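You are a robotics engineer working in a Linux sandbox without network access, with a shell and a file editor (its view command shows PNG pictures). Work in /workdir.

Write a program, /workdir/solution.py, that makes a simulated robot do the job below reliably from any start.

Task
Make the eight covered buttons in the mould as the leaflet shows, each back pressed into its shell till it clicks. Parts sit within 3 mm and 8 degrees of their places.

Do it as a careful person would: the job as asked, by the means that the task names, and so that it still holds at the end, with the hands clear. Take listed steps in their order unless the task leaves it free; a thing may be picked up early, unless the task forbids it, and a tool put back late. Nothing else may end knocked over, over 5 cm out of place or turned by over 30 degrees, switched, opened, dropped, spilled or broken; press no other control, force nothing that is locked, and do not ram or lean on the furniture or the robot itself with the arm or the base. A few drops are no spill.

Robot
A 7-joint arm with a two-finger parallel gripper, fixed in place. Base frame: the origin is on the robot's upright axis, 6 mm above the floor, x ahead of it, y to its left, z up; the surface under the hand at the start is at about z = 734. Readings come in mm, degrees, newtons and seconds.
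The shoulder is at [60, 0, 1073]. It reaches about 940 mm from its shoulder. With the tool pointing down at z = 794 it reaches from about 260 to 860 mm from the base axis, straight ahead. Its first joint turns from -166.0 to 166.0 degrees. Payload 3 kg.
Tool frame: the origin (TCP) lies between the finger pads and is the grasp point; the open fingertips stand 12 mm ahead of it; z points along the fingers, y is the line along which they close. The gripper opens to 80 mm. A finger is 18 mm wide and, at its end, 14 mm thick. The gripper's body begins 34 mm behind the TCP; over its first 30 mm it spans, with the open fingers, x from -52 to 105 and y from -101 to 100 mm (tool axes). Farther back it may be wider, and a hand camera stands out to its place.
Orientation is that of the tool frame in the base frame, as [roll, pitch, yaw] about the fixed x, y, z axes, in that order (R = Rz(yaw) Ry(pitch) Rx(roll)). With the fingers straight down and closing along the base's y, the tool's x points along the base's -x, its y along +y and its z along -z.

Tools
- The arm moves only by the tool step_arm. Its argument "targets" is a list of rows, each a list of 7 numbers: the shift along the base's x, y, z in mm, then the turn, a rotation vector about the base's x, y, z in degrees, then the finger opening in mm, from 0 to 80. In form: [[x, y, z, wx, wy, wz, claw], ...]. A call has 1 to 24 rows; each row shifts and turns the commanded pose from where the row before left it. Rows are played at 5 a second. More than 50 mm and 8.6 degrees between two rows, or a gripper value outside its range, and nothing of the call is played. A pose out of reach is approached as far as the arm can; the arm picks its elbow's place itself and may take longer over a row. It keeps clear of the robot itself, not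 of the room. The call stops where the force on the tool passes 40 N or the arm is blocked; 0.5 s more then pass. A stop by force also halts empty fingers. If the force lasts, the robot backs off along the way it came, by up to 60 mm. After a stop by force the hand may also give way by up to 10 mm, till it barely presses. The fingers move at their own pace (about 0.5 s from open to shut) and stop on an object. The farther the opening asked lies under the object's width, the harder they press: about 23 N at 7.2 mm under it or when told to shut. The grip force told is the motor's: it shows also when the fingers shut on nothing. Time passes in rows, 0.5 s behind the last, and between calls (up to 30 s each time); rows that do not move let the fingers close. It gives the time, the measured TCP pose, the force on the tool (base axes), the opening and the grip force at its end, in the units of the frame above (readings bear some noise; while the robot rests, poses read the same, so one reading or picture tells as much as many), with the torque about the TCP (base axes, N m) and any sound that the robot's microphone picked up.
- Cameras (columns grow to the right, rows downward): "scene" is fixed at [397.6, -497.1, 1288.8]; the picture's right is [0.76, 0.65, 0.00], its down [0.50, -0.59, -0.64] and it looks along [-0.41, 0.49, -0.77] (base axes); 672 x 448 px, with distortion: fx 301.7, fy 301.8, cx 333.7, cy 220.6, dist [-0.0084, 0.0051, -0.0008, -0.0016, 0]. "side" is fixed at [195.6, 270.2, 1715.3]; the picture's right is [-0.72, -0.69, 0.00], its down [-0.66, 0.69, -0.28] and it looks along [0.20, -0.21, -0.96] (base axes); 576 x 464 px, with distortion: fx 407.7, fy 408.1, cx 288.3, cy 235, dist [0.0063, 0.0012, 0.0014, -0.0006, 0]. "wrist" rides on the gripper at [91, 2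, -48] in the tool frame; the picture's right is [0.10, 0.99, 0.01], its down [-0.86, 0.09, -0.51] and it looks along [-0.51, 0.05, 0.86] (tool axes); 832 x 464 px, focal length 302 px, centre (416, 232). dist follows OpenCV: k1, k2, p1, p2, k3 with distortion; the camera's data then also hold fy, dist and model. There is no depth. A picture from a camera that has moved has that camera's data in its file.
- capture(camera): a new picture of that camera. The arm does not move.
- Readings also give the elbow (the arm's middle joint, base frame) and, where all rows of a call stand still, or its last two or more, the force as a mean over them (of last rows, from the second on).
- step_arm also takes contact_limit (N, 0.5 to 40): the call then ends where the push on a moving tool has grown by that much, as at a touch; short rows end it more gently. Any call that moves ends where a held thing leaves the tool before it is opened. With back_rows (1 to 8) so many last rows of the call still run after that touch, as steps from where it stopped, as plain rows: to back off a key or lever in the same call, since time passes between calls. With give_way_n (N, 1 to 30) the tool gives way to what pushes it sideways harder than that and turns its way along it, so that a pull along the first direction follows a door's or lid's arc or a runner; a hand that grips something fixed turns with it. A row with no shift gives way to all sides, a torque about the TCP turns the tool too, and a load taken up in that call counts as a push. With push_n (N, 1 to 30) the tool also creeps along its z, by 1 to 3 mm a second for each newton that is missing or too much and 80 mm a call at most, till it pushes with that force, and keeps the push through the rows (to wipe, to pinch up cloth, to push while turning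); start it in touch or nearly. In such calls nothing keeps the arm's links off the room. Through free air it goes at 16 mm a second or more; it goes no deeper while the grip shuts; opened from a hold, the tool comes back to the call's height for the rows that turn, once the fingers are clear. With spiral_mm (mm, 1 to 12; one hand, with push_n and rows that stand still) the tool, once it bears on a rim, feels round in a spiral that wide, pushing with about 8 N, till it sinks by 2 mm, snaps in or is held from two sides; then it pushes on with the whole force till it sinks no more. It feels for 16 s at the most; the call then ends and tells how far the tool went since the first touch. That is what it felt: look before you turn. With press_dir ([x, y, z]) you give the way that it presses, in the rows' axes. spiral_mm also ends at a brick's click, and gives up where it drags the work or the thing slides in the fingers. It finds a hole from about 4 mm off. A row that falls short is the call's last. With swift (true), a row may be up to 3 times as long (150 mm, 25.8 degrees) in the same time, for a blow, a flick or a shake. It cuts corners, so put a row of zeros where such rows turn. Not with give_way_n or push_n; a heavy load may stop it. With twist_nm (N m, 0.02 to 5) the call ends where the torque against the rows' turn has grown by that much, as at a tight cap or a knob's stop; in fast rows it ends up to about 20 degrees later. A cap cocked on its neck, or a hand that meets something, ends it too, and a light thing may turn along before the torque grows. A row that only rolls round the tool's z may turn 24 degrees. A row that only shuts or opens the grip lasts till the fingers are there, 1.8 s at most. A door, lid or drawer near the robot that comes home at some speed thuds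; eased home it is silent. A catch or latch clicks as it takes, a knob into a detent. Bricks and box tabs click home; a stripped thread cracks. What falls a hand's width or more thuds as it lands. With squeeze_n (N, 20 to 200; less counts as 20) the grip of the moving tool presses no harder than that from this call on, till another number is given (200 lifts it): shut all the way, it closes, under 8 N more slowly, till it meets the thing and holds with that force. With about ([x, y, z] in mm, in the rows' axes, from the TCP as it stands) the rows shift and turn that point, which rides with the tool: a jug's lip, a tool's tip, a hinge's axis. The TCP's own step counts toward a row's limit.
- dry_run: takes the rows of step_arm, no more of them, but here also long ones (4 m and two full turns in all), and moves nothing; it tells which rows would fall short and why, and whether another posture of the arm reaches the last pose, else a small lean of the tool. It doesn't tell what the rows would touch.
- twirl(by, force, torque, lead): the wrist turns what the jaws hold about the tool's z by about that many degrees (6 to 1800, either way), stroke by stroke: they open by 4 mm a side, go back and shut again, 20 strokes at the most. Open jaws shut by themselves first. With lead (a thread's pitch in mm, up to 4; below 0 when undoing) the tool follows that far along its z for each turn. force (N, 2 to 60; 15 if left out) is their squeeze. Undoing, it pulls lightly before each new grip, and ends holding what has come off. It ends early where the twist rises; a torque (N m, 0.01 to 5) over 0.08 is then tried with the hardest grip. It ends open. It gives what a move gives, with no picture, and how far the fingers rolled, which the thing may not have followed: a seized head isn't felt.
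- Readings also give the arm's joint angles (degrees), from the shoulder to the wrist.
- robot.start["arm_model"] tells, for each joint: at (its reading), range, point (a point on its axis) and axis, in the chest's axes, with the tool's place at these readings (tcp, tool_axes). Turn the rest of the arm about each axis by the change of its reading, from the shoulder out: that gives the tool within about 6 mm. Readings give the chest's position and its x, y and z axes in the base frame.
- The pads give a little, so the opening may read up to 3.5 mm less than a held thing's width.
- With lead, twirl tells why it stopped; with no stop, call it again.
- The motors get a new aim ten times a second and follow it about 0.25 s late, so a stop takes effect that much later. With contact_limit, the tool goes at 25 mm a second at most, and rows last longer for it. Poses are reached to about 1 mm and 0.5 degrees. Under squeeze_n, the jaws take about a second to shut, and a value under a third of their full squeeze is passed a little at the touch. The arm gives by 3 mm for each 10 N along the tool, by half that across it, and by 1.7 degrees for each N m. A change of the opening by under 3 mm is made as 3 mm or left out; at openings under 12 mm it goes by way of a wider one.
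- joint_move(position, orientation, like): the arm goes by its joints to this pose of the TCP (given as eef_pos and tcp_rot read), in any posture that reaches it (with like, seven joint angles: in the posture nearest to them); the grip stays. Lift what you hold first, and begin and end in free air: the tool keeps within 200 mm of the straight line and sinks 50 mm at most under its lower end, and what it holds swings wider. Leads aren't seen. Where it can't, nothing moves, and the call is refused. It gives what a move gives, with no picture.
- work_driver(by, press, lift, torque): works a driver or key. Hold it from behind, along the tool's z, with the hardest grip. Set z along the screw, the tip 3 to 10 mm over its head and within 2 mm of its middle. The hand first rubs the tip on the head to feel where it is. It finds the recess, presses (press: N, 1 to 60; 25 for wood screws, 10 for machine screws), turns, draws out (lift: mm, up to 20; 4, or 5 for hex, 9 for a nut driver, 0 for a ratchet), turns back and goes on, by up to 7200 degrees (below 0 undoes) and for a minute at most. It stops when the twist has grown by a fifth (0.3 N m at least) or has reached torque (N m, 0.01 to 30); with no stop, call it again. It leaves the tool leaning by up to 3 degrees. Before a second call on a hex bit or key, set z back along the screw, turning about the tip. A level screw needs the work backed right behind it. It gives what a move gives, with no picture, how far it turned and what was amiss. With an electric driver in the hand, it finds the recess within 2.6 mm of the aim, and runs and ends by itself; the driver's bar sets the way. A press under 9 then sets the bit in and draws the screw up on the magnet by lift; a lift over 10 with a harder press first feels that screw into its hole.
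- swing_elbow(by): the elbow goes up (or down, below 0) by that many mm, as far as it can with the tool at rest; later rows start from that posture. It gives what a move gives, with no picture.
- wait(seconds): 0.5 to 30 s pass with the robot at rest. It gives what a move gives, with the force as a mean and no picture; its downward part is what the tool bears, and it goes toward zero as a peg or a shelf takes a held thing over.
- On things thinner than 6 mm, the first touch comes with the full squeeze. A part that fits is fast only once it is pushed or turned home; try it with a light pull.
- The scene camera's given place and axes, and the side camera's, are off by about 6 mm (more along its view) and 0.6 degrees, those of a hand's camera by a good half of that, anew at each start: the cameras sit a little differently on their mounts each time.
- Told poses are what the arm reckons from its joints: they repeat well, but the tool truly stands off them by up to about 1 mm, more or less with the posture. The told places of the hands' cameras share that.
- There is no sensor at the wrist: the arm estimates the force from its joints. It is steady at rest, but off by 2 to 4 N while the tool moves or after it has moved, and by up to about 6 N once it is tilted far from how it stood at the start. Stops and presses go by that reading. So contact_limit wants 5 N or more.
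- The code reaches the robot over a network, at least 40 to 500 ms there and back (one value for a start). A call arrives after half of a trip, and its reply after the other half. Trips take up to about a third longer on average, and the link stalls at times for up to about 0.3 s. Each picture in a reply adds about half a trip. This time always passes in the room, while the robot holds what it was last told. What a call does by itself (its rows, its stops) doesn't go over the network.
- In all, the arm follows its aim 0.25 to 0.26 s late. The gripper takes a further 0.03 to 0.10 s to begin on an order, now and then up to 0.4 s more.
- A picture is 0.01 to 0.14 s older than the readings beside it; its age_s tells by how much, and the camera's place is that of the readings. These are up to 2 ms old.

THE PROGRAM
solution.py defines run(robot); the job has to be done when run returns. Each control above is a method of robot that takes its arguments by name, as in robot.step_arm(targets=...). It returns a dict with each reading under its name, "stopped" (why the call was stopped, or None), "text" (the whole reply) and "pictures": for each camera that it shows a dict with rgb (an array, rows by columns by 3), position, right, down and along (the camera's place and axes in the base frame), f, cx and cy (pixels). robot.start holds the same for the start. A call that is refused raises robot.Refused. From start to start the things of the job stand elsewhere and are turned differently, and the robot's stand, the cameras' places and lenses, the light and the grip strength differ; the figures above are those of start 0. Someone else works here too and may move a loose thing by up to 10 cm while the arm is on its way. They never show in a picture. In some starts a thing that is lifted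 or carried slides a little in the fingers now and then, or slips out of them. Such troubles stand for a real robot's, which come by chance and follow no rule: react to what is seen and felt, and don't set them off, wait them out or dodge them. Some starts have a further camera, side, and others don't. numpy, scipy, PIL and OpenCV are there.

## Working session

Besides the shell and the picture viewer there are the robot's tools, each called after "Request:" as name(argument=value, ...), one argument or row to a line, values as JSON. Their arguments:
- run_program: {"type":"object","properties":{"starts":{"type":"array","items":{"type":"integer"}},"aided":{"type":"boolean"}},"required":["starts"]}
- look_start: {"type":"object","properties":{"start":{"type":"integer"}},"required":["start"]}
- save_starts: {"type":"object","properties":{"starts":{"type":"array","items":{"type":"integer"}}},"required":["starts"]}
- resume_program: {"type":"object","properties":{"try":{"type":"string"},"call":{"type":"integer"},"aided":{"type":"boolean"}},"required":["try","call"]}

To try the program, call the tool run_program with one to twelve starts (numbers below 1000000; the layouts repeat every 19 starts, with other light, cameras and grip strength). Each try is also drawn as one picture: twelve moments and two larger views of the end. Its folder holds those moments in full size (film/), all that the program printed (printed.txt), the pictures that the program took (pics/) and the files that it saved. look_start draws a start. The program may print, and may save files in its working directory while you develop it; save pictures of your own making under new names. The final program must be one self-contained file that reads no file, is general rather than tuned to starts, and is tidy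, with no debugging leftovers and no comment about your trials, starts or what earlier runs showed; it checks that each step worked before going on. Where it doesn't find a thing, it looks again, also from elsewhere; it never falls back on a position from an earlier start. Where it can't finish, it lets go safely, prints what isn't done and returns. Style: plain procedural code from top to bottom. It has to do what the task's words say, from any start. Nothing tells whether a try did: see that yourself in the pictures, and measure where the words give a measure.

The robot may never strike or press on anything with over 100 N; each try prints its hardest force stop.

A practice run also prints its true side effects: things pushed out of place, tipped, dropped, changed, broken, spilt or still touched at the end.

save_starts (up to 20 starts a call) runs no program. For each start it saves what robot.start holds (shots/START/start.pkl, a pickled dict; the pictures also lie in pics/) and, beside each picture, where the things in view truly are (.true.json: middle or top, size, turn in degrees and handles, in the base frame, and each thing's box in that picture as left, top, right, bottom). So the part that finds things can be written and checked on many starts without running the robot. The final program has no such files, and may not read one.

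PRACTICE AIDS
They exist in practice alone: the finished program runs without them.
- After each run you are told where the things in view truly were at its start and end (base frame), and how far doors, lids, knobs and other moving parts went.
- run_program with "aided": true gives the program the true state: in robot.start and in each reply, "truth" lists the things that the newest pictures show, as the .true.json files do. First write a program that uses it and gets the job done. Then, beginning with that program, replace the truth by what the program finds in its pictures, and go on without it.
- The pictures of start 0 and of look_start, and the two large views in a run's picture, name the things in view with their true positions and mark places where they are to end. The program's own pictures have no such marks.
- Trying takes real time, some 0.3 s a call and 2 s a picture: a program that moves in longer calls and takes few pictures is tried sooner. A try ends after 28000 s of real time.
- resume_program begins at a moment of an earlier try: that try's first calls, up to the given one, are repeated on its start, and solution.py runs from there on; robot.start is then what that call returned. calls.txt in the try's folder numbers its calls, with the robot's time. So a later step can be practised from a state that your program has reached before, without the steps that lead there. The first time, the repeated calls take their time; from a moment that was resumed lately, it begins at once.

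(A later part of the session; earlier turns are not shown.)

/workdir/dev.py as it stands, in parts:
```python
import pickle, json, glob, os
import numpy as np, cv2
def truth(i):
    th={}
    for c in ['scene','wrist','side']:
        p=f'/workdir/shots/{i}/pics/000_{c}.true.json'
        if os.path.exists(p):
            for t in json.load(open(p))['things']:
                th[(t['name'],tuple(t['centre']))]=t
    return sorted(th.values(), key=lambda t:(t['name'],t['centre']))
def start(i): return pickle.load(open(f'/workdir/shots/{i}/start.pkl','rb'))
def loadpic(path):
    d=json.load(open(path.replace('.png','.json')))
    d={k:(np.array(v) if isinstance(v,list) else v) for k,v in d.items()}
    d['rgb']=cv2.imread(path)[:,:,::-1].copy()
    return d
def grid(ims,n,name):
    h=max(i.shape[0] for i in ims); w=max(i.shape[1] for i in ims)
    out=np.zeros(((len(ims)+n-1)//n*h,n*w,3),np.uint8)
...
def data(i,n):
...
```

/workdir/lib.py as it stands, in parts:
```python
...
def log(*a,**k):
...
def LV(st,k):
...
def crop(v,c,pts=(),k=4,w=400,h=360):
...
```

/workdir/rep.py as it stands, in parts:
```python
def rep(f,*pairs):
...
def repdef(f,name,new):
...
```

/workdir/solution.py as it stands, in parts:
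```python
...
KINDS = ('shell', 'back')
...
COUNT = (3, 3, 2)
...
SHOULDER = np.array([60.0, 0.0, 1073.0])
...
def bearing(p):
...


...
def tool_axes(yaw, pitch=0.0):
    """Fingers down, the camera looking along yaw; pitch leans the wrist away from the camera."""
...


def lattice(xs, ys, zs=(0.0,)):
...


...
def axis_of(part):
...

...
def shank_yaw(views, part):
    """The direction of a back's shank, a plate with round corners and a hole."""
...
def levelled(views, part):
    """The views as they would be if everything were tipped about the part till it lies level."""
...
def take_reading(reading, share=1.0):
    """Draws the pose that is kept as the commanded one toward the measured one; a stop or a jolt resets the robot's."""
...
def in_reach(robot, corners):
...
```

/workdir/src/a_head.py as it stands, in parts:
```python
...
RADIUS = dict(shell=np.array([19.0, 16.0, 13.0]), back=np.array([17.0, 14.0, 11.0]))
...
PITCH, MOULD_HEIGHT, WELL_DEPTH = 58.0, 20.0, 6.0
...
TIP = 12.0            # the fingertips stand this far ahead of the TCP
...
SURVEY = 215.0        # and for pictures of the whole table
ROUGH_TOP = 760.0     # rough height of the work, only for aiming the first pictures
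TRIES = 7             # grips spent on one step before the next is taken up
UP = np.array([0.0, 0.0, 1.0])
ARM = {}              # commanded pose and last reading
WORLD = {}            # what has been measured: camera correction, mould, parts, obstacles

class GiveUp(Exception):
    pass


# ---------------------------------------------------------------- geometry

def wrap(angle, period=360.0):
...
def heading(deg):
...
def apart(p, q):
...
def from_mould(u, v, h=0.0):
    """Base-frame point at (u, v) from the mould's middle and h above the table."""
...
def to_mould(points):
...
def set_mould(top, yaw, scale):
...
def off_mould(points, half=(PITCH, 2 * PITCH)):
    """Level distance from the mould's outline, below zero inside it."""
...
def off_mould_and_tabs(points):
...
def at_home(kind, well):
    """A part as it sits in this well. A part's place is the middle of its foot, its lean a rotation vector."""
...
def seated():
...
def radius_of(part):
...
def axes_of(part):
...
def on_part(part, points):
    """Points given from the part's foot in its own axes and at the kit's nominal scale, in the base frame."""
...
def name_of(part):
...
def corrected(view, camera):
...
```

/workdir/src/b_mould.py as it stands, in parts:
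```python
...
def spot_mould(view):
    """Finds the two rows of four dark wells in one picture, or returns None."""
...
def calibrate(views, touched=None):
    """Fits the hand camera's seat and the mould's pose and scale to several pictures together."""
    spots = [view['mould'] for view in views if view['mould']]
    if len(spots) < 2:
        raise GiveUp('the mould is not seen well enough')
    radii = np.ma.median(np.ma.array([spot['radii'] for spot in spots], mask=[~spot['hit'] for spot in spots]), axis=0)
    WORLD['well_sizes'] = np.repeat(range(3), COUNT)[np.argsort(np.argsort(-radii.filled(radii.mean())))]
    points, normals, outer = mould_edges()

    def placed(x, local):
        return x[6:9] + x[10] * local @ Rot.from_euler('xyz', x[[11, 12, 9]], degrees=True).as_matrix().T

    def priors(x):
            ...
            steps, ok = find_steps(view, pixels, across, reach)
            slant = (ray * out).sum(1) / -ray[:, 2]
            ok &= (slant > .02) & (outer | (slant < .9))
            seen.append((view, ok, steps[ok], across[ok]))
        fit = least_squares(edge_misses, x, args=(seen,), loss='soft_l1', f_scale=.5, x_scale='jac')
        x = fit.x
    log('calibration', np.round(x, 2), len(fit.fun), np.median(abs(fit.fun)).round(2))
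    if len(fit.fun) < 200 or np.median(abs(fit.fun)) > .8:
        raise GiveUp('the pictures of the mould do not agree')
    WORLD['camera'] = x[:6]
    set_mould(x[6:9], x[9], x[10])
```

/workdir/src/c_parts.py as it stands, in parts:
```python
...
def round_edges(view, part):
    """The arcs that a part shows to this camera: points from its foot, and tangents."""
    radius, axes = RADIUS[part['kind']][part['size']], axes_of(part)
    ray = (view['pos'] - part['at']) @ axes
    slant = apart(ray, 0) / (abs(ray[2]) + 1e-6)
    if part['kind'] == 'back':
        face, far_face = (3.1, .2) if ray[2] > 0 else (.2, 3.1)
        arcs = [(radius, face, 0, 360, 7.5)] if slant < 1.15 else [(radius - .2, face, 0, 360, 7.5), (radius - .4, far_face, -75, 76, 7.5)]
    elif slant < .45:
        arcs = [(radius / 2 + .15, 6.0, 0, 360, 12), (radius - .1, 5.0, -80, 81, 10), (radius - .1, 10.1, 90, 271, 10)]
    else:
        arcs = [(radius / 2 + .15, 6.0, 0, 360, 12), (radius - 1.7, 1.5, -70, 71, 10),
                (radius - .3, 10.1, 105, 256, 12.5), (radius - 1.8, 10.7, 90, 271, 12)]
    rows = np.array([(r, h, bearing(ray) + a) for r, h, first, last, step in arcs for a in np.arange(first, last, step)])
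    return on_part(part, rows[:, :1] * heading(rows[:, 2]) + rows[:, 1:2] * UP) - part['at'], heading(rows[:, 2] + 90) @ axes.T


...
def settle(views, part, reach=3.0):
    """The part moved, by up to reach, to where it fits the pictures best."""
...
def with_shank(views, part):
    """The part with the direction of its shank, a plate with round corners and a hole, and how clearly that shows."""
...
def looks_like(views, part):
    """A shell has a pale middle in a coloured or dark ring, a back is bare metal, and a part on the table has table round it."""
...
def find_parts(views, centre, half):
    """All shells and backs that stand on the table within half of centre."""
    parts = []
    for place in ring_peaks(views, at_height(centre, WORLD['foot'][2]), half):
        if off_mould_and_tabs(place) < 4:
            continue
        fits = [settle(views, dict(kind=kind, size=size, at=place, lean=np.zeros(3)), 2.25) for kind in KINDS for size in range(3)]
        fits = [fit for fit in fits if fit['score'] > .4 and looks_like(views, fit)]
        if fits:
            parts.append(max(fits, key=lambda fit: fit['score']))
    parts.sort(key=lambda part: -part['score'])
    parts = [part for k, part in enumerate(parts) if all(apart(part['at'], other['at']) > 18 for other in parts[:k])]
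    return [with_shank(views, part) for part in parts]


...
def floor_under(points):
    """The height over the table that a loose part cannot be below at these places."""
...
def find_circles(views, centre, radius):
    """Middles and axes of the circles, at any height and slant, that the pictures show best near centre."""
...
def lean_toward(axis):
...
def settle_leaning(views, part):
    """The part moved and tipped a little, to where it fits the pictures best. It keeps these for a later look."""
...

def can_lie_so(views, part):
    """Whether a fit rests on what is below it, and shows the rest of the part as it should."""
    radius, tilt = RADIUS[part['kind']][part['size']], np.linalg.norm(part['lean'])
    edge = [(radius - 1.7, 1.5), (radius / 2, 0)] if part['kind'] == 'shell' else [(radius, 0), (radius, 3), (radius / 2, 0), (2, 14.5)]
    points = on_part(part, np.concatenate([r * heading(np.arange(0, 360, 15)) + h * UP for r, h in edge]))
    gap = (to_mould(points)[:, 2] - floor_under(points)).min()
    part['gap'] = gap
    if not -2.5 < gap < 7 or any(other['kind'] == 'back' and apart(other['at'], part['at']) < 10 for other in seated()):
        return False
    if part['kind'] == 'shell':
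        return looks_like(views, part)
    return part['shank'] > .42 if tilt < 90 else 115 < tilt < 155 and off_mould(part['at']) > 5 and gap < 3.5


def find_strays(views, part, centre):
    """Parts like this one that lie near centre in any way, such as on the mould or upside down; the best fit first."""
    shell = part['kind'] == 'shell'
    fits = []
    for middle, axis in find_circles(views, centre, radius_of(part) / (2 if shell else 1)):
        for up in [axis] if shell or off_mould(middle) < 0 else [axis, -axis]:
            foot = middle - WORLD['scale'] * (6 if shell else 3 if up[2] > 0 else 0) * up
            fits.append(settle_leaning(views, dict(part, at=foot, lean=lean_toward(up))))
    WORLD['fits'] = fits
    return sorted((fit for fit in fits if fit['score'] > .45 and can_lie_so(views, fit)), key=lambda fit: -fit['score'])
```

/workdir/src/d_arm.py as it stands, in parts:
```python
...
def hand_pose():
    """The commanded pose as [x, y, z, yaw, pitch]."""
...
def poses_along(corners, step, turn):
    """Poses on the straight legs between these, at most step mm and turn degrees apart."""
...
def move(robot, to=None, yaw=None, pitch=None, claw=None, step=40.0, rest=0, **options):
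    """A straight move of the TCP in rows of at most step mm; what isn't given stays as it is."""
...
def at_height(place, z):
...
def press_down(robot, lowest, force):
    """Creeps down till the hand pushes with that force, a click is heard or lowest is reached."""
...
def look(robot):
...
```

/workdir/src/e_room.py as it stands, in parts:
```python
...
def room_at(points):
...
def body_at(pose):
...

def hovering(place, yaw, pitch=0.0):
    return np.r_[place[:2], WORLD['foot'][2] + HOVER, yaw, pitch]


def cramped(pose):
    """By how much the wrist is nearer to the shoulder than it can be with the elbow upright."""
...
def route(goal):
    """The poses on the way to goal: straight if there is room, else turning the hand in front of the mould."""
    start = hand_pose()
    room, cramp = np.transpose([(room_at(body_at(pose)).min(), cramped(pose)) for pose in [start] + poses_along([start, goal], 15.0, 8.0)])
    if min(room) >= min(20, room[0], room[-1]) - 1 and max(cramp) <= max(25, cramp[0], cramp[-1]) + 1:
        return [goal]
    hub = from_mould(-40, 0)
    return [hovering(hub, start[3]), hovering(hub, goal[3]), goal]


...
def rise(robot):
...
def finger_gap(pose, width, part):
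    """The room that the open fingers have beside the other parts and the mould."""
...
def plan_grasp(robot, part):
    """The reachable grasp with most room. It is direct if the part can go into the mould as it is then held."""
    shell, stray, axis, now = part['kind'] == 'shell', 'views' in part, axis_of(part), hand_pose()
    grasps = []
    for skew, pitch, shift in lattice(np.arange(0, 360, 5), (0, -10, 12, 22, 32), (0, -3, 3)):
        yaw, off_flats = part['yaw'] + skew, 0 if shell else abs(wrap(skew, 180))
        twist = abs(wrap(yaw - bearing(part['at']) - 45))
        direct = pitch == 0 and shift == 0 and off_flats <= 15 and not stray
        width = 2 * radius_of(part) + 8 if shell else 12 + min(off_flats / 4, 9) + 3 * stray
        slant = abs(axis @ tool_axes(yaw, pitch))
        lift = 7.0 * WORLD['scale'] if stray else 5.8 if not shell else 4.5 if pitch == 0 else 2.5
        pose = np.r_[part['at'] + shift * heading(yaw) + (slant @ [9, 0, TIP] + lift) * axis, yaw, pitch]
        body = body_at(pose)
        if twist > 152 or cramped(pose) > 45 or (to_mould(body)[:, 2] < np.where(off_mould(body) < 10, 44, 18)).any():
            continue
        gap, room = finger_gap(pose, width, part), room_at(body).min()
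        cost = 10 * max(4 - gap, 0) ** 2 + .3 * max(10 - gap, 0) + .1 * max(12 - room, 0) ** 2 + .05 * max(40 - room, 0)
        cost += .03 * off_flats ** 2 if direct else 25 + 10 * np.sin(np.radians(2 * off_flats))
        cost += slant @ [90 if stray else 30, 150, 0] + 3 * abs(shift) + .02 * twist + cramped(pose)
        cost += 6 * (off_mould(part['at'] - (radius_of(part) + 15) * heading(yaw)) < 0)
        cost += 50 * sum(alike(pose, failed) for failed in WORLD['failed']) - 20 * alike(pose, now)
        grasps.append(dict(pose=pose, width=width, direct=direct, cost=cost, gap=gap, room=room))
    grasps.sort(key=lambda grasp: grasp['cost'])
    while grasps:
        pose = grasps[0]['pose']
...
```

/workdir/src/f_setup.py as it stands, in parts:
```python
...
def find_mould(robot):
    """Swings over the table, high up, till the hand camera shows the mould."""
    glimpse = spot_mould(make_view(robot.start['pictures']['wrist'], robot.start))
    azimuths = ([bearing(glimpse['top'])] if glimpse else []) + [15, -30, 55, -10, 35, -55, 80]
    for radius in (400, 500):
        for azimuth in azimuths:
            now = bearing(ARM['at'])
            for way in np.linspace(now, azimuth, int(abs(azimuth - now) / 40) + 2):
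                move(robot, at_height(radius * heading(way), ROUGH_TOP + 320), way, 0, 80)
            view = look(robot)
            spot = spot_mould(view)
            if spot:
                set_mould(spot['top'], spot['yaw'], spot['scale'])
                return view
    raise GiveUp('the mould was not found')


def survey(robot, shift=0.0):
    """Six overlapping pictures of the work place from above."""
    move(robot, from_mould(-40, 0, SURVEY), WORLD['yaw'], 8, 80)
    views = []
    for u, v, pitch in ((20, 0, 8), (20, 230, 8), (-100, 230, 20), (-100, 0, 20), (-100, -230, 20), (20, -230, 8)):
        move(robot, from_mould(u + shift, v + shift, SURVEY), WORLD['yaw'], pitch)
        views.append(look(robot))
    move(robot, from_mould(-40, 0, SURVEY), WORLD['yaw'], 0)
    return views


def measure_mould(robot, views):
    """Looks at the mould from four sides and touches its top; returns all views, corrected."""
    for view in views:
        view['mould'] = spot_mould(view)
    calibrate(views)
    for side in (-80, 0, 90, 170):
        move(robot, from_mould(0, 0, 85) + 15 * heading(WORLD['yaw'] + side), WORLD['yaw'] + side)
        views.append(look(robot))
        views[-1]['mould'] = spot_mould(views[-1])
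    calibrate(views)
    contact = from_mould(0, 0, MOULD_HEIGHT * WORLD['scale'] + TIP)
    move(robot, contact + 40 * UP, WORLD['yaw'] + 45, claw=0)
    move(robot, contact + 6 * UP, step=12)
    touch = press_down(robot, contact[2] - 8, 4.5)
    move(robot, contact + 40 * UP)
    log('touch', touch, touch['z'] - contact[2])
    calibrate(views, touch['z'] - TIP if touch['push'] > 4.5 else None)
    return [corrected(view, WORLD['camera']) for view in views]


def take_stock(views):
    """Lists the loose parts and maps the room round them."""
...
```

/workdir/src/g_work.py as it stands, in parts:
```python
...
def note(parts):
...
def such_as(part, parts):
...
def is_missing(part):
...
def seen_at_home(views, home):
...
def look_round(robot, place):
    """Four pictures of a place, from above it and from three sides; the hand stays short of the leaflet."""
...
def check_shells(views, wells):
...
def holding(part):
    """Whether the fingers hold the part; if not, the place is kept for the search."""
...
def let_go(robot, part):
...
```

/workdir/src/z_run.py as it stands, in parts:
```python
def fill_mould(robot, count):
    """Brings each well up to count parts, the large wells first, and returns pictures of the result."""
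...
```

```bash
cd /workdir && cat src/g_work.py src/z_run.py debug.txt inject.txt build.sh ev.sh; cat rep.py lib.py show.py
```

```text
# ---------------------------------------------------------------- keeping track of the parts

def forget(place):
    WORLD['parts'] = [part for part in WORLD['parts'] if apart(part['at'], place) > 14]


def note(parts):
    for part in parts:
        forget(part['at'])
        WORLD['parts'].append(part)


def such_as(part, parts):
    return [other for other in parts if name_of(other) == name_of(part)]


def is_missing(part):
    return len(such_as(part, WORLD['parts'] + seated())) < COUNT[part['size']]


def seen_at_home(views, home):
    fit = settle(views, home, 6.0)
    like = looks_like(views, fit)
    log('in well', name_of(home), fit['at'] - home['at'], round(fit['score'], 2), wrap(shank_yaw(views, fit) - home['yaw'], 180) * (home['kind'] == 'back'), like, fit.get('dbg'))
    return apart(fit['at'], home['at']) < 2.2 and fit['score'] > .45 and like


def look_round(robot, place):
    """Four pictures of a place, from above it and from three sides; the hand stays short of the leaflet."""
    move(robot, at_height(ARM['at'], WORLD['foot'][2] + 160))
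    u, v, _ = np.clip(to_mould(place), (-120, -170, 0), (10, 170, 0))
    views = []
    for du, dv, pitch in ((65, 0, 22), (65, -90, 22), (-25, 0, 16), (65, 90, 22)):
        move(robot, from_mould(u + du, v + dv, 160), WORLD['yaw'], pitch, 80)
        views.append(look(robot))
    move(robot, from_mould(-40, 0, 160), pitch=0)
    rise(robot)
    return views


def search(robot, part):
    """Looks for a missing part: all over the table, then where it was lost, then on the mould."""
    log('SEARCH', name_of(part))
    take_stock(survey(robot))
    rise(robot)
    for place in WORLD['lost'].get(name_of(part), []) + [from_mould(0, -PITCH), from_mould(0, PITCH)]:
        if not is_missing(part):
            break
        views = look_round(robot, place)
        check_shells(views, [well for well in range(8) if apart(at_home('shell', well)['at'], place) < 90])
        for stray in find_strays(views, part, place):
            known = [other['at'] for other in WORLD['parts'] + seated() if other['kind'] == part['kind']]
            if is_missing(part) and all(np.linalg.norm(stray['at'] - at) > 4.5 for at in known):
                log('STRAY', name_of(stray), stray['at'], stray['lean'], stray['yaw'], stray['score'])
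                WORLD['parts'].append(stray)


def check_shells(views, wells):
    for well in wells:
        if WORLD['filled'][well] < 2:
            WORLD['filled'][well] = int(seen_at_home(views, at_home('shell', well)))


# ---------------------------------------------------------------- handling a part

def holding(part):
    """Whether the fingers hold the part; if not, the place is kept for the search."""
    held = ARM['reading']['opening'] > ARM['claw'] + (3.0 if part['kind'] == 'shell' else 1.2)
    if not held:
        log('LOST', name_of(part))
        WORLD['lost'][name_of(part)] = [ARM['at']]
    return held


def approach(robot, part):
    """Hovers over the part and looks till place and grasp agree. Returns both, or None if it has gone."""
    for looks in range(5):
        grasp = plan_grasp(robot, part)
        if not grasp:
            break
        if looks and alike(grasp['pose'], hand_pose()):
            return part, grasp
        if not travel(robot, hovering(grasp['pose'], *grasp['pose'][3:]), grasp['width']):
            WORLD['failed'].append(grasp['pose'])
            return None
        view = look(robot)
        if 'views' in part:
            fit = settle_leaning(part['views'] + [view, view], part)
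            near = [fit] if settle(levelled([view], fit), fit)['score'] > .36 else []
        else:
            near = find_parts([view], part['at'], 110)
        log('near', [(name_of(p), p['at'], p['yaw'], p['lean'], round(p['score'], 2), p['dbg']) for p in near])
        same = [other for other in such_as(part, near) if apart(other['at'], part['at']) < 14]
        forget(part['at'])
        note([other for other in near if all(apart(other['at'], known['at']) > 14 for known in WORLD['parts'])] + same)
        if not same:
            log('GONE')
            return None
        part = same[0]
    forget(part['at'])
    return None


def pick(robot, part, grasp):
    """Grips and lifts the part. Returns it with its foot's place and its axis in the tool's frame, or None."""
    at = grasp['pose'][:3]
    move(robot, at + 18 * UP, *grasp['pose'][3:], grasp['width'], step=16.0)
    if move(robot, at, step=3.0, rest=1, contact_limit=9)['stopped']:
        grasp['direct'] = False
        move(robot, ARM['at'] + UP)
    if ARM['at'][2] < at[2] + 4:
        move(robot, claw=2 * radius_of(part) - 11 if part['kind'] == 'shell' else 0)
        forget(part['at'])
        if holding(part):
            part = dict(part, hang=(part['at'] - ARM['reading']['eef_pos']) @ ARM['axes'] * [1, 0, 1], axis=axis_of(part) @ ARM['axes'])
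            rise(robot)
            return part
        move(robot, claw=grasp['width'])
    log('MISSED')
    WORLD['failed'].append(grasp['pose'])
    rise(robot)
    return None


def sits_as_gripped(view, part):
    """Whether the held part shows where it was gripped, and so has not slid in the fingers."""
    expected = ARM['reading']['eef_pos'] + ARM['axes'] @ part['hang']
    shifts = lattice(np.arange(-12, 12, .25), np.arange(-1.5, 1.6, .5))
    score = match([view], dict(part, at=expected), expected + shifts @ ARM['axes'].T)
    log('in hand', name_of(part), shifts[score.argmax()], score.max().round(2), score[abs(shifts[:, 0]) < 1.8].max().round(2), 'hang', part['hang'])
    near = (shifts[:, 0] > (-3.3 if part['kind'] == 'shell' else -2.3)) & (shifts[:, 0] < 1.8)
    return score[near].max() > max(.35, .9 * score.max())


def let_go(robot, part):
    move(robot, claw=ARM['reading']['opening'] + (8 if part['kind'] == 'shell' else 11))
    rise(robot)


def set_aside(robot, part):
    """Stands the held part on a roomy spot of the table, where it can be gripped afresh."""
    rise(robot)
    if not holding(part):
        return
    spots = WORLD['foot'] + lattice(np.arange(-200, 101, 10), np.arange(-260, 261, 10)) @ WORLD['axes'].T
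    free = [off_mould_and_tabs(spots), room_at(spots) - 85, 190 - abs(apart(spots, SHOULDER) - 480)]
    free = np.min(free + [apart(spots, other['at']) - 20 for other in WORLD['parts']], axis=0)
    now, pitch = hand_pose(), np.clip(np.degrees(np.arctan2(part['axis'][0], -part['axis'][2])), -10, 32)
    for spot in spots[np.argsort(apart(spots, now[:3]) / 100 - np.minimum(free, 50))[:60:4]]:
        hover = hovering(spot, now[3] + bearing(spot) - bearing(now), pitch)
        hang = tool_axes(*hover[3:]) @ part['hang']
        if in_reach(robot, route(hover) + [np.r_[spot - hang[2] * UP, hover[3:]]]):
            break
    arrived = travel(robot, hover)
    if not holding(part):
        return
    if not arrived:
        raise GiveUp('the arm was stopped on its way')
    move(robot, spot + (10 - hang[2]) * UP, step=15.0)
    if holding(part):
        press_down(robot, spot[2] - hang[2], 4)
    note([dict(kind=part['kind'], size=part['size'], at=at_height(spot + hang, spot[2]), yaw=hover[3], lean=np.zeros(3), score=1.0)])
    let_go(robot, part)


def bring(robot, home, yaw):
    """Fetches a part and holds it level over its home. Returns it, or None with the hand empty."""
    if is_missing(home):
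        search(robot, home)
    straighten_arm(robot)
    wanted = such_as(home, WORLD['parts'])
    found = wanted and approach(robot, max(wanted, key=lambda part: ('views' in part, part['score'])))
    part = found and pick(robot, *found)
    if not part:
        return None
    if holding(part) and found[1]['direct'] and (part['kind'] == 'shell' or ARM['reading']['opening'] < 4.8):
        if travel(robot, hovering(home['at'], yaw)) and holding(part) and sits_as_gripped(look(robot), part):
            return part
    log('ASIDE', found[1]['direct'], ARM['reading']['opening'])
    set_aside(robot, part)
    return None


# ---------------------------------------------------------------- the leaflet's steps

def seat_shell(robot, well):
    """One try at laying a shell into this well."""
    home = at_home('shell', well)
    part = bring(robot, home, WORLD['yaw'] + 45)
    if not part:
        return
    lowest = at_height(home['at'] - ARM['axes'] @ part['hang'], home['at'][2] + WELL_DEPTH * WORLD['scale'] + TIP + 1)
    if move(robot, lowest + 15 * UP, step=10.0)['stopped'] or move(robot, lowest, step=1.5, rest=1, contact_limit=9)['stopped']:
        set_aside(robot, part)
        return
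    let_go(robot, part)
    WORLD['lost'][name_of(part)] = [home['at']]
    check_shells([look(robot)], [well])


def seat_back(robot, well):
    """One try at pressing a back into the shell in this well, with its shank along the mould."""
    home = at_home('back', well)
    part = bring(robot, home, home['yaw'])
    if not part:
        return
    seat = home['at'] - ARM['axes'] @ part['hang']
    if not (move(robot, seat + 16 * UP, step=8.0)['stopped'] or move(robot, seat + 6 * UP, step=2.0, contact_limit=9)['stopped']):
        press = press_down(robot, seat[2] - 16, 32)
        log('press', press, seat[2])
        move(robot, at_height(ARM['at'], press['z']), step=3.0)
        if press['clicked']:
            let_go(robot, part)
            WORLD['filled'][well] = 2
            return
    set_aside(robot, part)
    check_shells(look_round(robot, home['at']), [well])


def fill_mould(robot, count):
    """Brings each well up to count parts, the large wells first, and returns pictures of the result."""
    for _ in range(2):
        for well in np.argsort(WORLD['well_sizes'], kind='stable'):
            log('=====', count, well)
            for _ in range(TRIES):
                if WORLD['filled'][well] < count:
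                    (seat_shell, seat_back)[WORLD['filled'][well]](robot, well)
        views = look_round(robot, WORLD['foot'])
        check_shells(views, range(8))
        if min(WORLD['filled']) >= count:
            break
    return views


def run(robot):
    ARM.update(at=np.zeros(3), axes=np.eye(3), claw=80.0)
    WORLD.update(camera=np.zeros(6), filled=[0] * 8, lost={}, failed=[])
    take_reading(robot.start)
    views = measure_mould(robot, [find_mould(robot)] + survey(robot))
    take_stock(views[1:7])
    rise(robot)
    fill_mould(robot, 1)
    views = fill_mould(robot, 2)
    move(robot, from_mould(20, 0, SURVEY), pitch=8)
    for well in range(8):
        if not seen_at_home(views, at_home('back', well)) or WORLD['filled'][well] < 2:
            print('not done', well)


import pickle
KEPT = [0]
def log(*a):
    with open('log.txt', 'a') as f:
        print(round(ARM['reading']['time']), *a, file=f)
def keep(reply):
    KEPT[0] += 1
    pic = reply['pictures']['wrist']
    pickle.dump(dict(pic=dict(pic, rgb=cv2.imencode('.png', pic['rgb'])[1]), reading={k: v for k, v in ARM['reading'].items() if k not in ('pictures', 'truth')}, truth=reply.get('truth'),
                     world={k: v for k, v in WORLD.items() if k != 'room'}), open(f'v{KEPT[0]}.pkl', 'wb'))
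    log('   picture', KEPT[0])
np.set_printoptions(precision=2, suppress=True, linewidth=200, legacy='1.25')


_travel, _pick, _bring = travel, pick, bring
INJ = dict(held=False, n=0, last=None)
def pick(robot, part, grasp):
    part = _pick(robot, part, grasp)
    INJ['held'] = bool(part)
    return part
def travel(robot, goal, claw=None):
    rng = INJ.setdefault('rng', np.random.default_rng(int(WORLD['foot'][0] * 100)))
    held, INJ['held'] = INJ['held'], False
    if held and off_mould(goal[:3]) < 0 and INJ['last'] != sum(WORLD['filled']) and rng.random() < .6:
        INJ['last'] = sum(WORLD['filled'])
        spot = goal + np.r_[rng.uniform(0, 50) * heading(rng.uniform(0, 360)), 0, 0]
        way = heading(rng.uniform(0, 360)) * rng.uniform(0, 15)
        _travel(robot, spot - np.r_[way, 0, 0])
        was = ARM['claw']
        move(robot, spot[:3] + way, claw=ARM['reading']['opening'] + 6, step=8)
        move(robot, ARM['at'] + 0 * UP, claw=was)
        log('INJECTED')
        return False
    return _travel(robot, goal, claw)
cd /workdir; cat src/[a-z]_*.py debug.txt > solution.py; python3 -c "import solution"
for s in "$@"; do d=$(ls -d runs/*_start$s | tail -1); echo "== $s $(grep -c 'ASIDE False' $d/log.txt) asides; $(grep -c unreachable $d/log.txt) unreach; $(grep -c ELBOW $d/log.txt) elbow"; grep -E "LOST|STOP|GONE|MISSED|SEARCH|STRAY|ASIDE True|ODD|thud|'clicked': False.*\} [0-9]{3}" $d/log.txt | sed "s/{'stops so far[^}]*}//" | cut -c1-200 | head -${N:-8}; done
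def rep(f,*pairs):
    s=open('/workdir/src/'+f).read()
    for a,b in zip(pairs[::2],pairs[1::2]):
        assert s.count(a)==1,(f,s.count(a),a)
        s=s.replace(a,b)
    open('/workdir/src/'+f,'w').write(s)
def repdef(f,name,new):
    import re
    s=open('/workdir/src/'+f).read()
    i=s.index('def '+name+'('); m=re.search(r'\n\n\n',s[i:]); j=i+m.start()+1 if m else len(s)
    new=new.strip('\n')
    s=s[:i]+new+'\n'+s[j:] if new else s[:i-2]+s[j:]
    open('/workdir/src/'+f,'w').write(s)
import glob as _g
from dev import *
def log(*a,**k):
    if VERB: print(*a)
VERB=True
for _f in sorted(_g.glob('/workdir/src/[a-y]_*.py')): exec(compile(open(_f).read(),_f,'exec'))
np.set_printoptions(precision=2,suppress=True,linewidth=200)
def rundir(st): return sorted(_g.glob(f'/workdir/runs/*_start{st}'))[-1]
def rec(st,k): return pickle.load(open(f'{rundir(st)}/v{k}.pkl','rb'))
def nrec(st): return len(_g.glob(f'{rundir(st)}/v*.pkl'))
def V(st,k):
    d=rec(st,k); v=make_view(dict(d['pic'],rgb=cv2.imdecode(d['pic']['rgb'],1)),d['reading']); v['reading']=d['reading']; v['truth']=d['truth']; return v
def cal_from_log(st):
    import re
    l=[l for l in open(rundir(st)+'/log.txt') if 'touch' in l][0]
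    return float(re.search(r"'z': ([\d.]+)",l).group(1))-12
def events(st,word):
    k=0; out=[]
    for l in open(rundir(st)+'/log.txt'):
        if ' picture ' in l: k=int(l.split()[-1])
        elif word in l: out.append((k,l.strip()))
    return out
def LV(st,k):
    WORLD.clear(); WORLD.update(rec(st,k)['world']); return V(st,k)
def crop(v,c,pts=(),k=4,w=400,h=360):
    u=project(v,c); M=np.array([[k,0,w/2-k*u[0]],[0,k,h/2-k*u[1]]])
    im=cv2.warpAffine(v['rgb']*(.75+.25*v['clear'][...,None]),M,(w,h),flags=cv2.INTER_CUBIC); im=np.clip(im,0,255)**.8*255**.2
    for P,col in pts:
        for p in project(v,P): cv2.circle(im,tuple(np.round(M@np.r_[p,1]).astype(int)),1,col,-1)
    return im
def Rt(v): return Rot.from_euler('xyz',v['reading']['tcp_rot'],degrees=True).as_matrix()
import sys
from lib import *
ims=[]
for a in sys.argv[1:]:
    st,ks=a.split(':')
    for k in ks.split(','):
        im=cv2.imdecode(rec(int(st),int(k) if int(k)>0 else nrec(int(st))+int(k))['pic']['rgb'],1)
        cv2.putText(im,f'{st}:{k}',(5,20),0,.7,(255,0,0),2); ims.append(im)
grid(ims,2,'t.png')
```

View /workdir/start0/pics/000_scene.png

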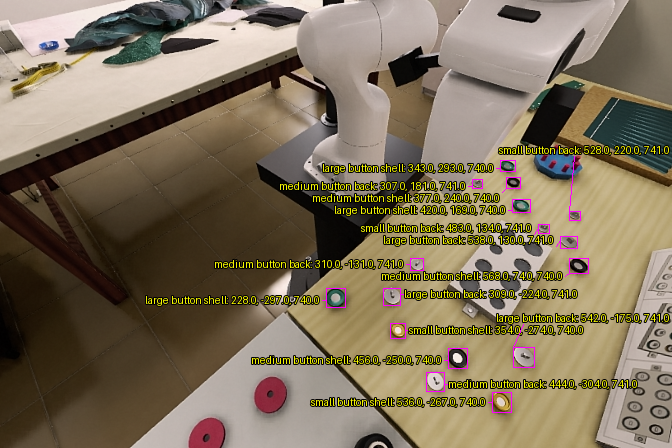

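```bash
cd /workdir && cp -r src src_bak1 && cat > e1.py <<'EOF'
from rep import *
# ---- parts
rep('c_parts.py',
"""        face, far_face = (3.1, .2) if ray[2] > 0 else (.2, 3.1)
        arcs = [(radius, face, 0, 360, 7.5)] if slant < 1.15 else [(radius - .2, face, 0, 360, 7.5), (radius - .4, far_face, -75, 76, 7.5)]
""",
"""        arcs = [(radius, 3.1, 0, 360, 7.5)] if slant < 1.15 else [(radius - .2, 3.1, 0, 360, 7.5), (radius - .4, .2, -75, 76, 7.5)]
""",
"""        if off_mould_and_tabs(place) < 4:
""",
"""        if off_mould_and_tabs(place) < 4 or to_mould(place)[0] > FAR_SIDE:
""")
repdef('c_parts.py','can_lie_so','''
def can_lie_so(views, part):
    """Whether a fit rests on what is below it, is no part already known, and shows the rest of the part as it should."""
    radius = RADIUS[part['kind']][part['size']]
    underside = [(radius / 2, 0), (radius - 1.7, 1.5) if part['kind'] == 'shell' else (radius, 0)]
    points = on_part(part, np.concatenate([r * heading(np.arange(0, 360, 15)) + h * UP for r, h in underside]))
    gap = (to_mould(points)[:, 2] - floor_under(points)).min()
    part['gap'] = gap
    known = [apart(other['at'], part['at']) < 12 for other in WORLD['parts']]
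    known += [apart(other['at'], part['at']) < 10 for other in seated() if other['kind'] == 'back']
    known += [np.linalg.norm(other['at'] - part['at']) < 4.5 for other in seated() if other['kind'] == part['kind']]
    if any(known) or not -2.5 < gap < 7:
        return False
    return looks_like(views, part) if part['kind'] == 'shell' else part['shank'] > .28
''')
repdef('c_parts.py','find_strays','''
def find_strays(views, part, centre):
    """Parts like this one that lie near centre at any height and slant, such as on the mould; the best fit first."""
    share, height = (.5, 6) if part['kind'] == 'shell' else (1, 3)
    fits = [settle_leaning(views, dict(part, at=middle - WORLD['scale'] * height * axis, lean=lean_toward(axis)))
            for middle, axis in find_circles(views, centre, share * radius_of(part))]
    WORLD['fits'] = fits
    return sorted((fit for fit in fits if fit['score'] > .45 and can_lie_so(views, fit)), key=lambda fit: -fit['score'])
''')
rep('a_head.py',
"""ROUGH_TOP = 760.0 ""","""FAR_SIDE = 300.0      # no part is looked for farther than this behind the mould, where the leaflet stands
ROUGH_TOP = 760.0 """,
"""

class GiveUp(Exception):
    pass
""","")
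# ---- mould
rep('b_mould.py',
'''to several pictures together."""''','''to several pictures together; False if they disagree."""''',
"""        raise GiveUp('the mould is not seen well enough')""","""        return False""",
"""        raise GiveUp('the pictures of the mould do not agree')""","""        return False""",
"""    set_mould(x[6:9], x[9], x[10])
""","""    set_mould(x[6:9], x[9], x[10])
    return True
""")
# ---- room
rep('e_room.py',
"axis_of(part), hand_pose()","axes_of(part)[:, 2], hand_pose()",
"""        body = body_at(pose)
        if twist > 152 or cramped(pose) > 45 or (to_mould(body)[:, 2] < np.where(off_mould(body) < 10, 44, 18)).any():
            continue
        gap, room = finger_gap(pose, width, part), room_at(body).min()
""",
"""        body, room = body_at(pose), room_for(pose)
        if twist > 152 or cramped(pose) > 45 or room < -50 or (to_mould(body)[:, 2] < np.where(off_mould(body) < 10, 44, 18)).any():
            continue
        gap = finger_gap(pose, width, part)
""",
"""def hovering(""","""def room_for(pose):
    return room_at(body_at(pose)).min()


def hovering(""",
"(room_at(body_at(pose)).min(), cramped(pose))","(room_for(pose), cramped(pose))")
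repdef('e_room.py','travel','''
def travel(robot, goal, claw=None):
    """Goes to goal, slowly and feeling its way where the hand passes over other things; False if it was stopped."""
    for pose in route(goal):
        tight = min(map(room_for, poses_along([hand_pose(), pose], 15.0, 8.0))) < 0
        if move(robot, pose[:3], *pose[3:], claw, step=25.0, **(dict(contact_limit=14) if tight else {}))['stopped']:
            return False
    return True
''')
# ---- setup
rep('f_setup.py',
"""    raise GiveUp('the mould was not found')""","""    return None""",
"""till the hand camera shows the mould.""","""till the hand camera shows the mould; returns that view, or None.""",
"def survey(robot, shift=0.0):","def survey(robot, shift):")
repdef('f_setup.py','measure_mould','''
def measure_mould(robot, views):
    """Adds looks at the mould from four sides to these views, and touches its top; False if they disagree."""
    views = [dict(view, mould=spot_mould(view)) for view in views]
    if not calibrate(views):
        return False
    for side in (-80, 0, 90, 170):
        move(robot, from_mould(0, 0, 85) + 15 * heading(WORLD['yaw'] + side), WORLD['yaw'] + side)
        view = look(robot)
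        views.append(dict(view, mould=spot_mould(view)))
    if not calibrate(views):
        return False
    contact = from_mould(0, 0, MOULD_HEIGHT * WORLD['scale'] + TIP)
    move(robot, contact + 40 * UP, WORLD['yaw'] + 45, claw=0)
    move(robot, contact + 6 * UP, step=8.0)
    touch = press_down(robot, contact[2] - 8, 4.5)
    rise(robot)
    log('touch', touch, touch['z'] - contact[2])
    return calibrate(views, touch['z'] - TIP if touch['push'] > 4.5 else None)
''')
s=open('src/f_setup.py').read()
s+='''

def get_bearings(robot):
    """Finds and measures the mould, then the parts; False if the mould cannot be made out."""
    for shift in SURVEY_SHIFTS:
        first = find_mould(robot)
        if first:
            views = survey(robot, shift)
            if measure_mould(robot, [first] + views):
                take_stock([corrected(view, WORLD['camera']) for view in views])
                return True
            move(robot, at_height(ARM['at'], ROUGH_TOP + SURVEY))
    return False
'''
open('src/f_setup.py','w').write(s)
rep('a_head.py',"""FAR_SIDE =""","""SURVEY_SHIFTS = (0.0, -30.0, 25.0)    # when these are taken again, it is from a little aside
FAR_SIDE =""")
# ---- work
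rep('g_work.py',
"wrap(shank_yaw(views, fit) - home['yaw'], 180)","wrap(with_shank(views, fit)['yaw'] - home['yaw'], 180)",
"settle(levelled([view], fit), fit)","settle([view], fit)",
"axis=axis_of(part) @ ARM['axes'])","axis=axes_of(part)[:, 2] @ ARM['axes'])")
repdef('g_work.py','search','''
def search(robot, part):
    """Looks for a missing part: all over the table, then where it was lost, then on the mould."""
    in_vain = WORLD['not_found'].count(name_of(part))
    if in_vain == len(SURVEY_SHIFTS):
        return
    log('SEARCH', name_of(part))
    take_stock(survey(robot, SURVEY_SHIFTS[in_vain]))
    rise(robot)
    for place in WORLD['lost'].get(name_of(part), []) + [from_mould(0, -PITCH), from_mould(0, PITCH)]:
        if not is_missing(part):
            break
        views = look_round(robot, place + SURVEY_SHIFTS[in_vain] * heading(WORLD['yaw'] + 45))
        check_shells(views, [well for well in range(8) if apart(at_home('shell', well)['at'], place) < 90])
        if is_missing(part):
            WORLD['parts'] += find_strays(views, part, place)[:1]
            log(*[('STRAY', name_of(stray), stray['at'], stray['lean'], stray['yaw'], stray['score'], stray.get('shank')) for stray in WORLD['parts'][-1:] if 'views' in stray])
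    if is_missing(part):
        WORLD['not_found'].append(name_of(part))
''')
EOF
python3 e1.py && cat t10.py && grep -n "GiveUp" src/*
```

```text
import sys,time,re
from lib import *
from multiprocessing import Pool
def cases(sts):
    for st in sts:
        L=open(rundir(st)+'/log.txt').read().split('\n'); k=0; want=None
        for l in L:
            if ' picture ' in l: k=int(l.split()[-1])
            elif 'INJECTED' in l: want=True
            elif 'SEARCH' in l and want:
                want=False
                ks=[j for j in range(k+7,k+11) if j<=nrec(st) and abs(rec(st,j)['reading']['eef_pos'][2]-rec(st,j)['world']['foot'][2]-160)<4]
                if len(ks)==4: yield st,ks,l.split()[2],l.split()[3]
def one(c):
    st,ks,size,kind=c; views=[LV(st,j) for j in ks]; part=dict(kind=kind,size=SIZES.index(size)); place=WORLD['lost'][name_of(part)][0]
    T=[t for t in views[0]['truth'] if t['name']==f'{size} button {kind}' and not any(name_of(s)==name_of(part) and apart(t['centre'],s['at'])<4 for s in seated()+WORLD['parts'])]
    if not T: return f'{st} {ks[0]} none'
    t=min(T,key=lambda t:apart(t['centre'],place)); t0=time.time(); good=find_strays(views,part,place); t0=time.time()-t0
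    mid=lambda f: on_part(f,UP*HEIGHT[kind]/2)
    d=lambda f: f"{f['score']:.2f}"+(f"/{f['shank']:.2f}" if kind=='back' else '')+f" t{np.linalg.norm(f['lean']):.0f} g{f.get('gap',99):.1f}"
    right=[f for f in WORLD['fits'] if np.linalg.norm(mid(f)-t['centre'])<4 and abs(np.linalg.norm(f['lean'])-t['tilt'])<20]
    r=max(right,key=lambda f:f['score'],default=None); wrong=[f for f in good if not any(f is x for x in right)]
    return f"{st} {ks[0]} {size[0]}{kind[0]} t{t['tilt']} {t0:.0f}s "+('OK  ' if good and any(good[0] is x for x in right) else 'BAD ')+(f"{d(r)} e{(mid(r)-t['centre']).round(1)}" if r else 'unfound')+' | '+'; '.join(d(f)+str(to_mould(f['at']).round().astype(int)) for f in wrong[:2])
if __name__=='__main__':
    cv2.setNumThreads(1)
    C=[c for c in cases(map(int,sys.argv[2:])) if c[3][0] in sys.argv[1]]
    with Pool(os.cpu_count()) as p:
        for r in p.imap(one,C): print(r,flush=True)
src/g_work.py:163:        raise GiveUp('the arm was stopped on its way')
```

```bash
cd /workdir && cat > e2.py <<'EOF'
from rep import *
repdef('g_work.py','is_missing','''
def missing(part):
    """How many parts like this one are neither in the mould nor known to lie somewhere."""
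    return max(COUNT[part['size']] - len(such_as(part, WORLD['parts'] + seated())), 0)
''')
repdef('g_work.py','search','''
def search(robot, part):
    """Looks for a missing part: all over the table, then where it was lost, then on the mould."""
    lack = name_of(part), missing(part)
    if WORLD['in_vain'].count(lack) == len(SURVEY_SHIFTS):
        return
    shift = SURVEY_SHIFTS[WORLD['in_vain'].count(lack)]
    log('SEARCH', name_of(part))
    take_stock(survey(robot, shift))
    rise(robot)
    for place in WORLD['lost'].get(name_of(part), []) + [from_mould(0, -PITCH), from_mould(0, PITCH)]:
        if missing(part) < lack[1]:
            return
        views = look_round(robot, place + shift * heading(WORLD['yaw'] + 45))
        check_shells(views, [well for well in range(8) if apart(at_home('shell', well)['at'], place) < 90])
        if missing(part):
            WORLD['parts'] += find_strays(views, part, place)[:1]
            log(*[('STRAY', name_of(stray), stray['at'], stray['lean'], stray['yaw'], stray['score'], stray.get('shank')) for stray in WORLD['parts'][-1:] if 'views' in stray])
    if missing(part) >= lack[1]:
        WORLD['in_vain'].append(lack)
''')
repdef('g_work.py','set_aside','''
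def put_down(robot, part):
    """Lowers the held part till it stands on what is below it, and lets go."""
    hang = ARM['axes'] @ part['hang']
    lowest = WORLD['foot'][2] - hang[2]
    move(robot, at_height(ARM['at'], lowest + 10), step=5.0, contact_limit=12)
    if holding(part):
        press_down(robot, lowest, 4)
    note([dict(kind=part['kind'], size=part['size'], at=at_height(ARM['at'] + hang, WORLD['foot'][2]), yaw=hand_pose()[3],
               lean=np.zeros(3), score=1.0)])
    let_go(robot, part)


def set_aside(robot, part):
    """Stands the held part on a roomy spot of the table, where it can be gripped afresh."""
    rise(robot)
    spots = WORLD['foot'] + lattice(np.arange(-200, 101, 10), np.arange(-260, 261, 10)) @ WORLD['axes'].T
    free = [off_mould_and_tabs(spots), room_at(spots) - 85, 190 - abs(apart(spots, SHOULDER) - 480)]
    free = np.min(free + [apart(spots, other['at']) - 20 for other in WORLD['parts']], axis=0)
    now, pitch = hand_pose(), np.clip(np.degrees(np.arctan2(part['axis'][0], -part['axis'][2])), -10, 32)
    for spot in spots[np.argsort(apart(spots, now[:3]) / 100 - np.minimum(free, 50))[:60:4]]:
        hover = hovering(spot, now[3] + bearing(spot) - bearing(now), pitch)
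        low = np.r_[spot - (tool_axes(*hover[3:]) @ part['hang'])[2] * UP, hover[3:]]
        if not holding(part) or in_reach(robot, route(hover) + [low]) and travel(robot, hover):
            break
    if holding(part):
        put_down(robot, part)
''')
rep('g_work.py',"    if is_missing(home):","    if missing(home):",
"""        WORLD['lost'][name_of(part)] = [ARM['at']]
""","""        ARM['held'] = None
        WORLD['lost'][name_of(part)] = [ARM['at']]
""",
"""            part = dict(part, hang=(part['at'] - ARM['reading']['eef_pos']) @ ARM['axes'] * [1, 0, 1], axis=axes_of(part)[:, 2] @ ARM['axes'])
            rise(robot)
            return part
""","""            ARM['held'] = dict(part, hang=(part['at'] - ARM['reading']['eef_pos']) @ ARM['axes'] * [1, 0, 1],
                               axis=axes_of(part)[:, 2] @ ARM['axes'])
            rise(robot)
            return ARM['held']
""",
"""(8 if part['kind'] == 'shell' else 11))
""","""(8 if part['kind'] == 'shell' else 11))
    ARM['held'] = None
""")
open('src/z_run.py','w').write('''

def report(views):
    """Prints which buttons are not finished, or have clicked but don't show in their places."""
    faults = []
    for well, count in enumerate(WORLD['filled']):
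        home = at_home(KINDS[min(count, 1)], well)
        if count < 2 or views and not seen_at_home(views, home):
            state = ('is not in its well', 'is not pressed home', 'clicked, but is not seen in its place')[count]
            faults.append(f"the {name_of(home)} at x {home['at'][0]:.0f}, y {home['at'][1]:.0f} {state}")
    print('Not done: ' + '; '.join(faults) + '.' if faults else 'All eight buttons are made; each back clicked.')


def run(robot):
    ARM.clear()
    WORLD.clear()
    ARM.update(at=np.zeros(3), axes=np.eye(3), claw=80.0, held=None)
    WORLD.update(camera=np.zeros(6), filled=[0] * 8, lost={}, in_vain=[], failed=[])
    take_reading(robot.start)
    if not get_bearings(robot):
        print('Not done: the mould could not be made out, so no button is made.')
        return
    views = []
    try:
        fill_mould(robot, 1)
        views = fill_mould(robot, 2)
    except robot.Refused as reason:
        print('The robot refused a call:', reason)
        take_reading(ARM['reading'])
        if ARM['held']:
            put_down(robot, ARM['held'])
    rise(robot)
    move(robot, from_mould(20, 0, SURVEY), pitch=8)
    report(views)
''')
EOF
python3 e2.py && sh build.sh && grep -n "is_missing\|axis_of\|shank_yaw\|levelled" src/*; python3 -m pyflakes solution.py 2>/dev/null | head; (OMP_NUM_THREADS=1 timeout 560 python3 t10.py b 126 127 128 129)
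```

```text
126 103 lb t14 26s OK  0.62/0.41 t13 g-0.7 e[-0.7 -0.3  0.2] | 
126 119 lb t10 27s OK  0.63/0.40 t7 g0.6 e[0.1 0.4 1. ] | 
126 138 mb t19 25s OK  0.59/0.35 t16 g0.6 e[0.1 0.4 1.4] | 
126 323 sb t131 26s BAD unfound | 
126 407 mb t1 24s OK  0.85/0.38 t0 g2.9 e[ 0.4 -0.5  1. ] | 
126 433 mb t11 24s OK  0.69/0.32 t7 g3.1 e[ 0.1 -0.8 -0.2] | 
127 149 mb t139 25s BAD unfound | 
127 287 sb t0 25s BAD 0.65/0.18 t12 g-2.2 e[-1.4 -0.1  0. ] | 
127 342 mb t0 24s BAD 0.85/0.45 t2 g6.2 e[ 0.1 -0.5  0.3] | 
128 119 lb t146 24s BAD unfound | 
128 225 mb t17 23s OK  0.57/0.52 t14 g0.6 e[-0.2  0.1  1. ] | 
128 252 sb t0 24s OK  0.58/0.32 t16 g-2.3 e[0.5 1.1 0.7] | 
129 97 lb t13 24s OK  0.58/0.42 t12 g0.5 e[0.5 0.8 1.4] | 
129 112 lb t13 24s OK  0.71/0.46 t14 g1.0 e[0.3 0.1 1.3] | 
129 140 lb t64 25s OK  0.48/0.33 t64 g-1.2 e[ 1.   1.  -0.2] | 
129 229 mb t0 24s OK  0.60/0.33 t5 g4.2 e[-0.4  0.6  0.8] | 
129 363 lb t16 24s OK  0.64/0.34 t12 g0.1 e[0.9 0.3 0.1] | 
129 378 mb t139 25s BAD unfound | 
```

```bash
cd /workdir && cat > t11.py <<'EOF'
from lib import *
ims=[]
for st,k,name in ((127,287,'small button back'),(127,342,'medium button back')):
    views=[LV(st,j) for j in range(k,k+4)]
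    place=WORLD['lost'][name.replace(' button','')][0]
    print(WORLD['filled'],[(name_of(p),to_mould(p['at']).round()) for p in WORLD['parts'] if apart(p['at'],place)<100])
    T=[t for t in views[0]['truth'] if t['name']==name]
    for t in T: print(to_mould(np.array(t['centre'])).round(1),t['tilt'])
    T=[t for t in T if not any(s['kind']=='back' and apart(t['centre'],s['at'])<4 for s in seated()+WORLD['parts'])]
    t=min(T,key=lambda t:apart(t['centre'],place))
    ims+=[crop(v,np.array(t['centre']),w=300,h=260) for v in views]
grid(ims,4,'t.png')
EOF
python3 t11.py
```

```text
[2, 2, 2, 1, 1, 2, 1, 2] []
[  2.7 -99.5  25.1] 0
[-26.5  26.3  26.1] 0
[2, 2, 2, 1, 2, 2, 1, 2] [('large back', array([-113.,   71.,    0.])), ('medium back', array([-63.,  85.,   0.]))]
[-61.8  83.3   6.1] 139
[-113.7   72.9   13.1] 0
[   2.3 -140.5    6.1] 139
```

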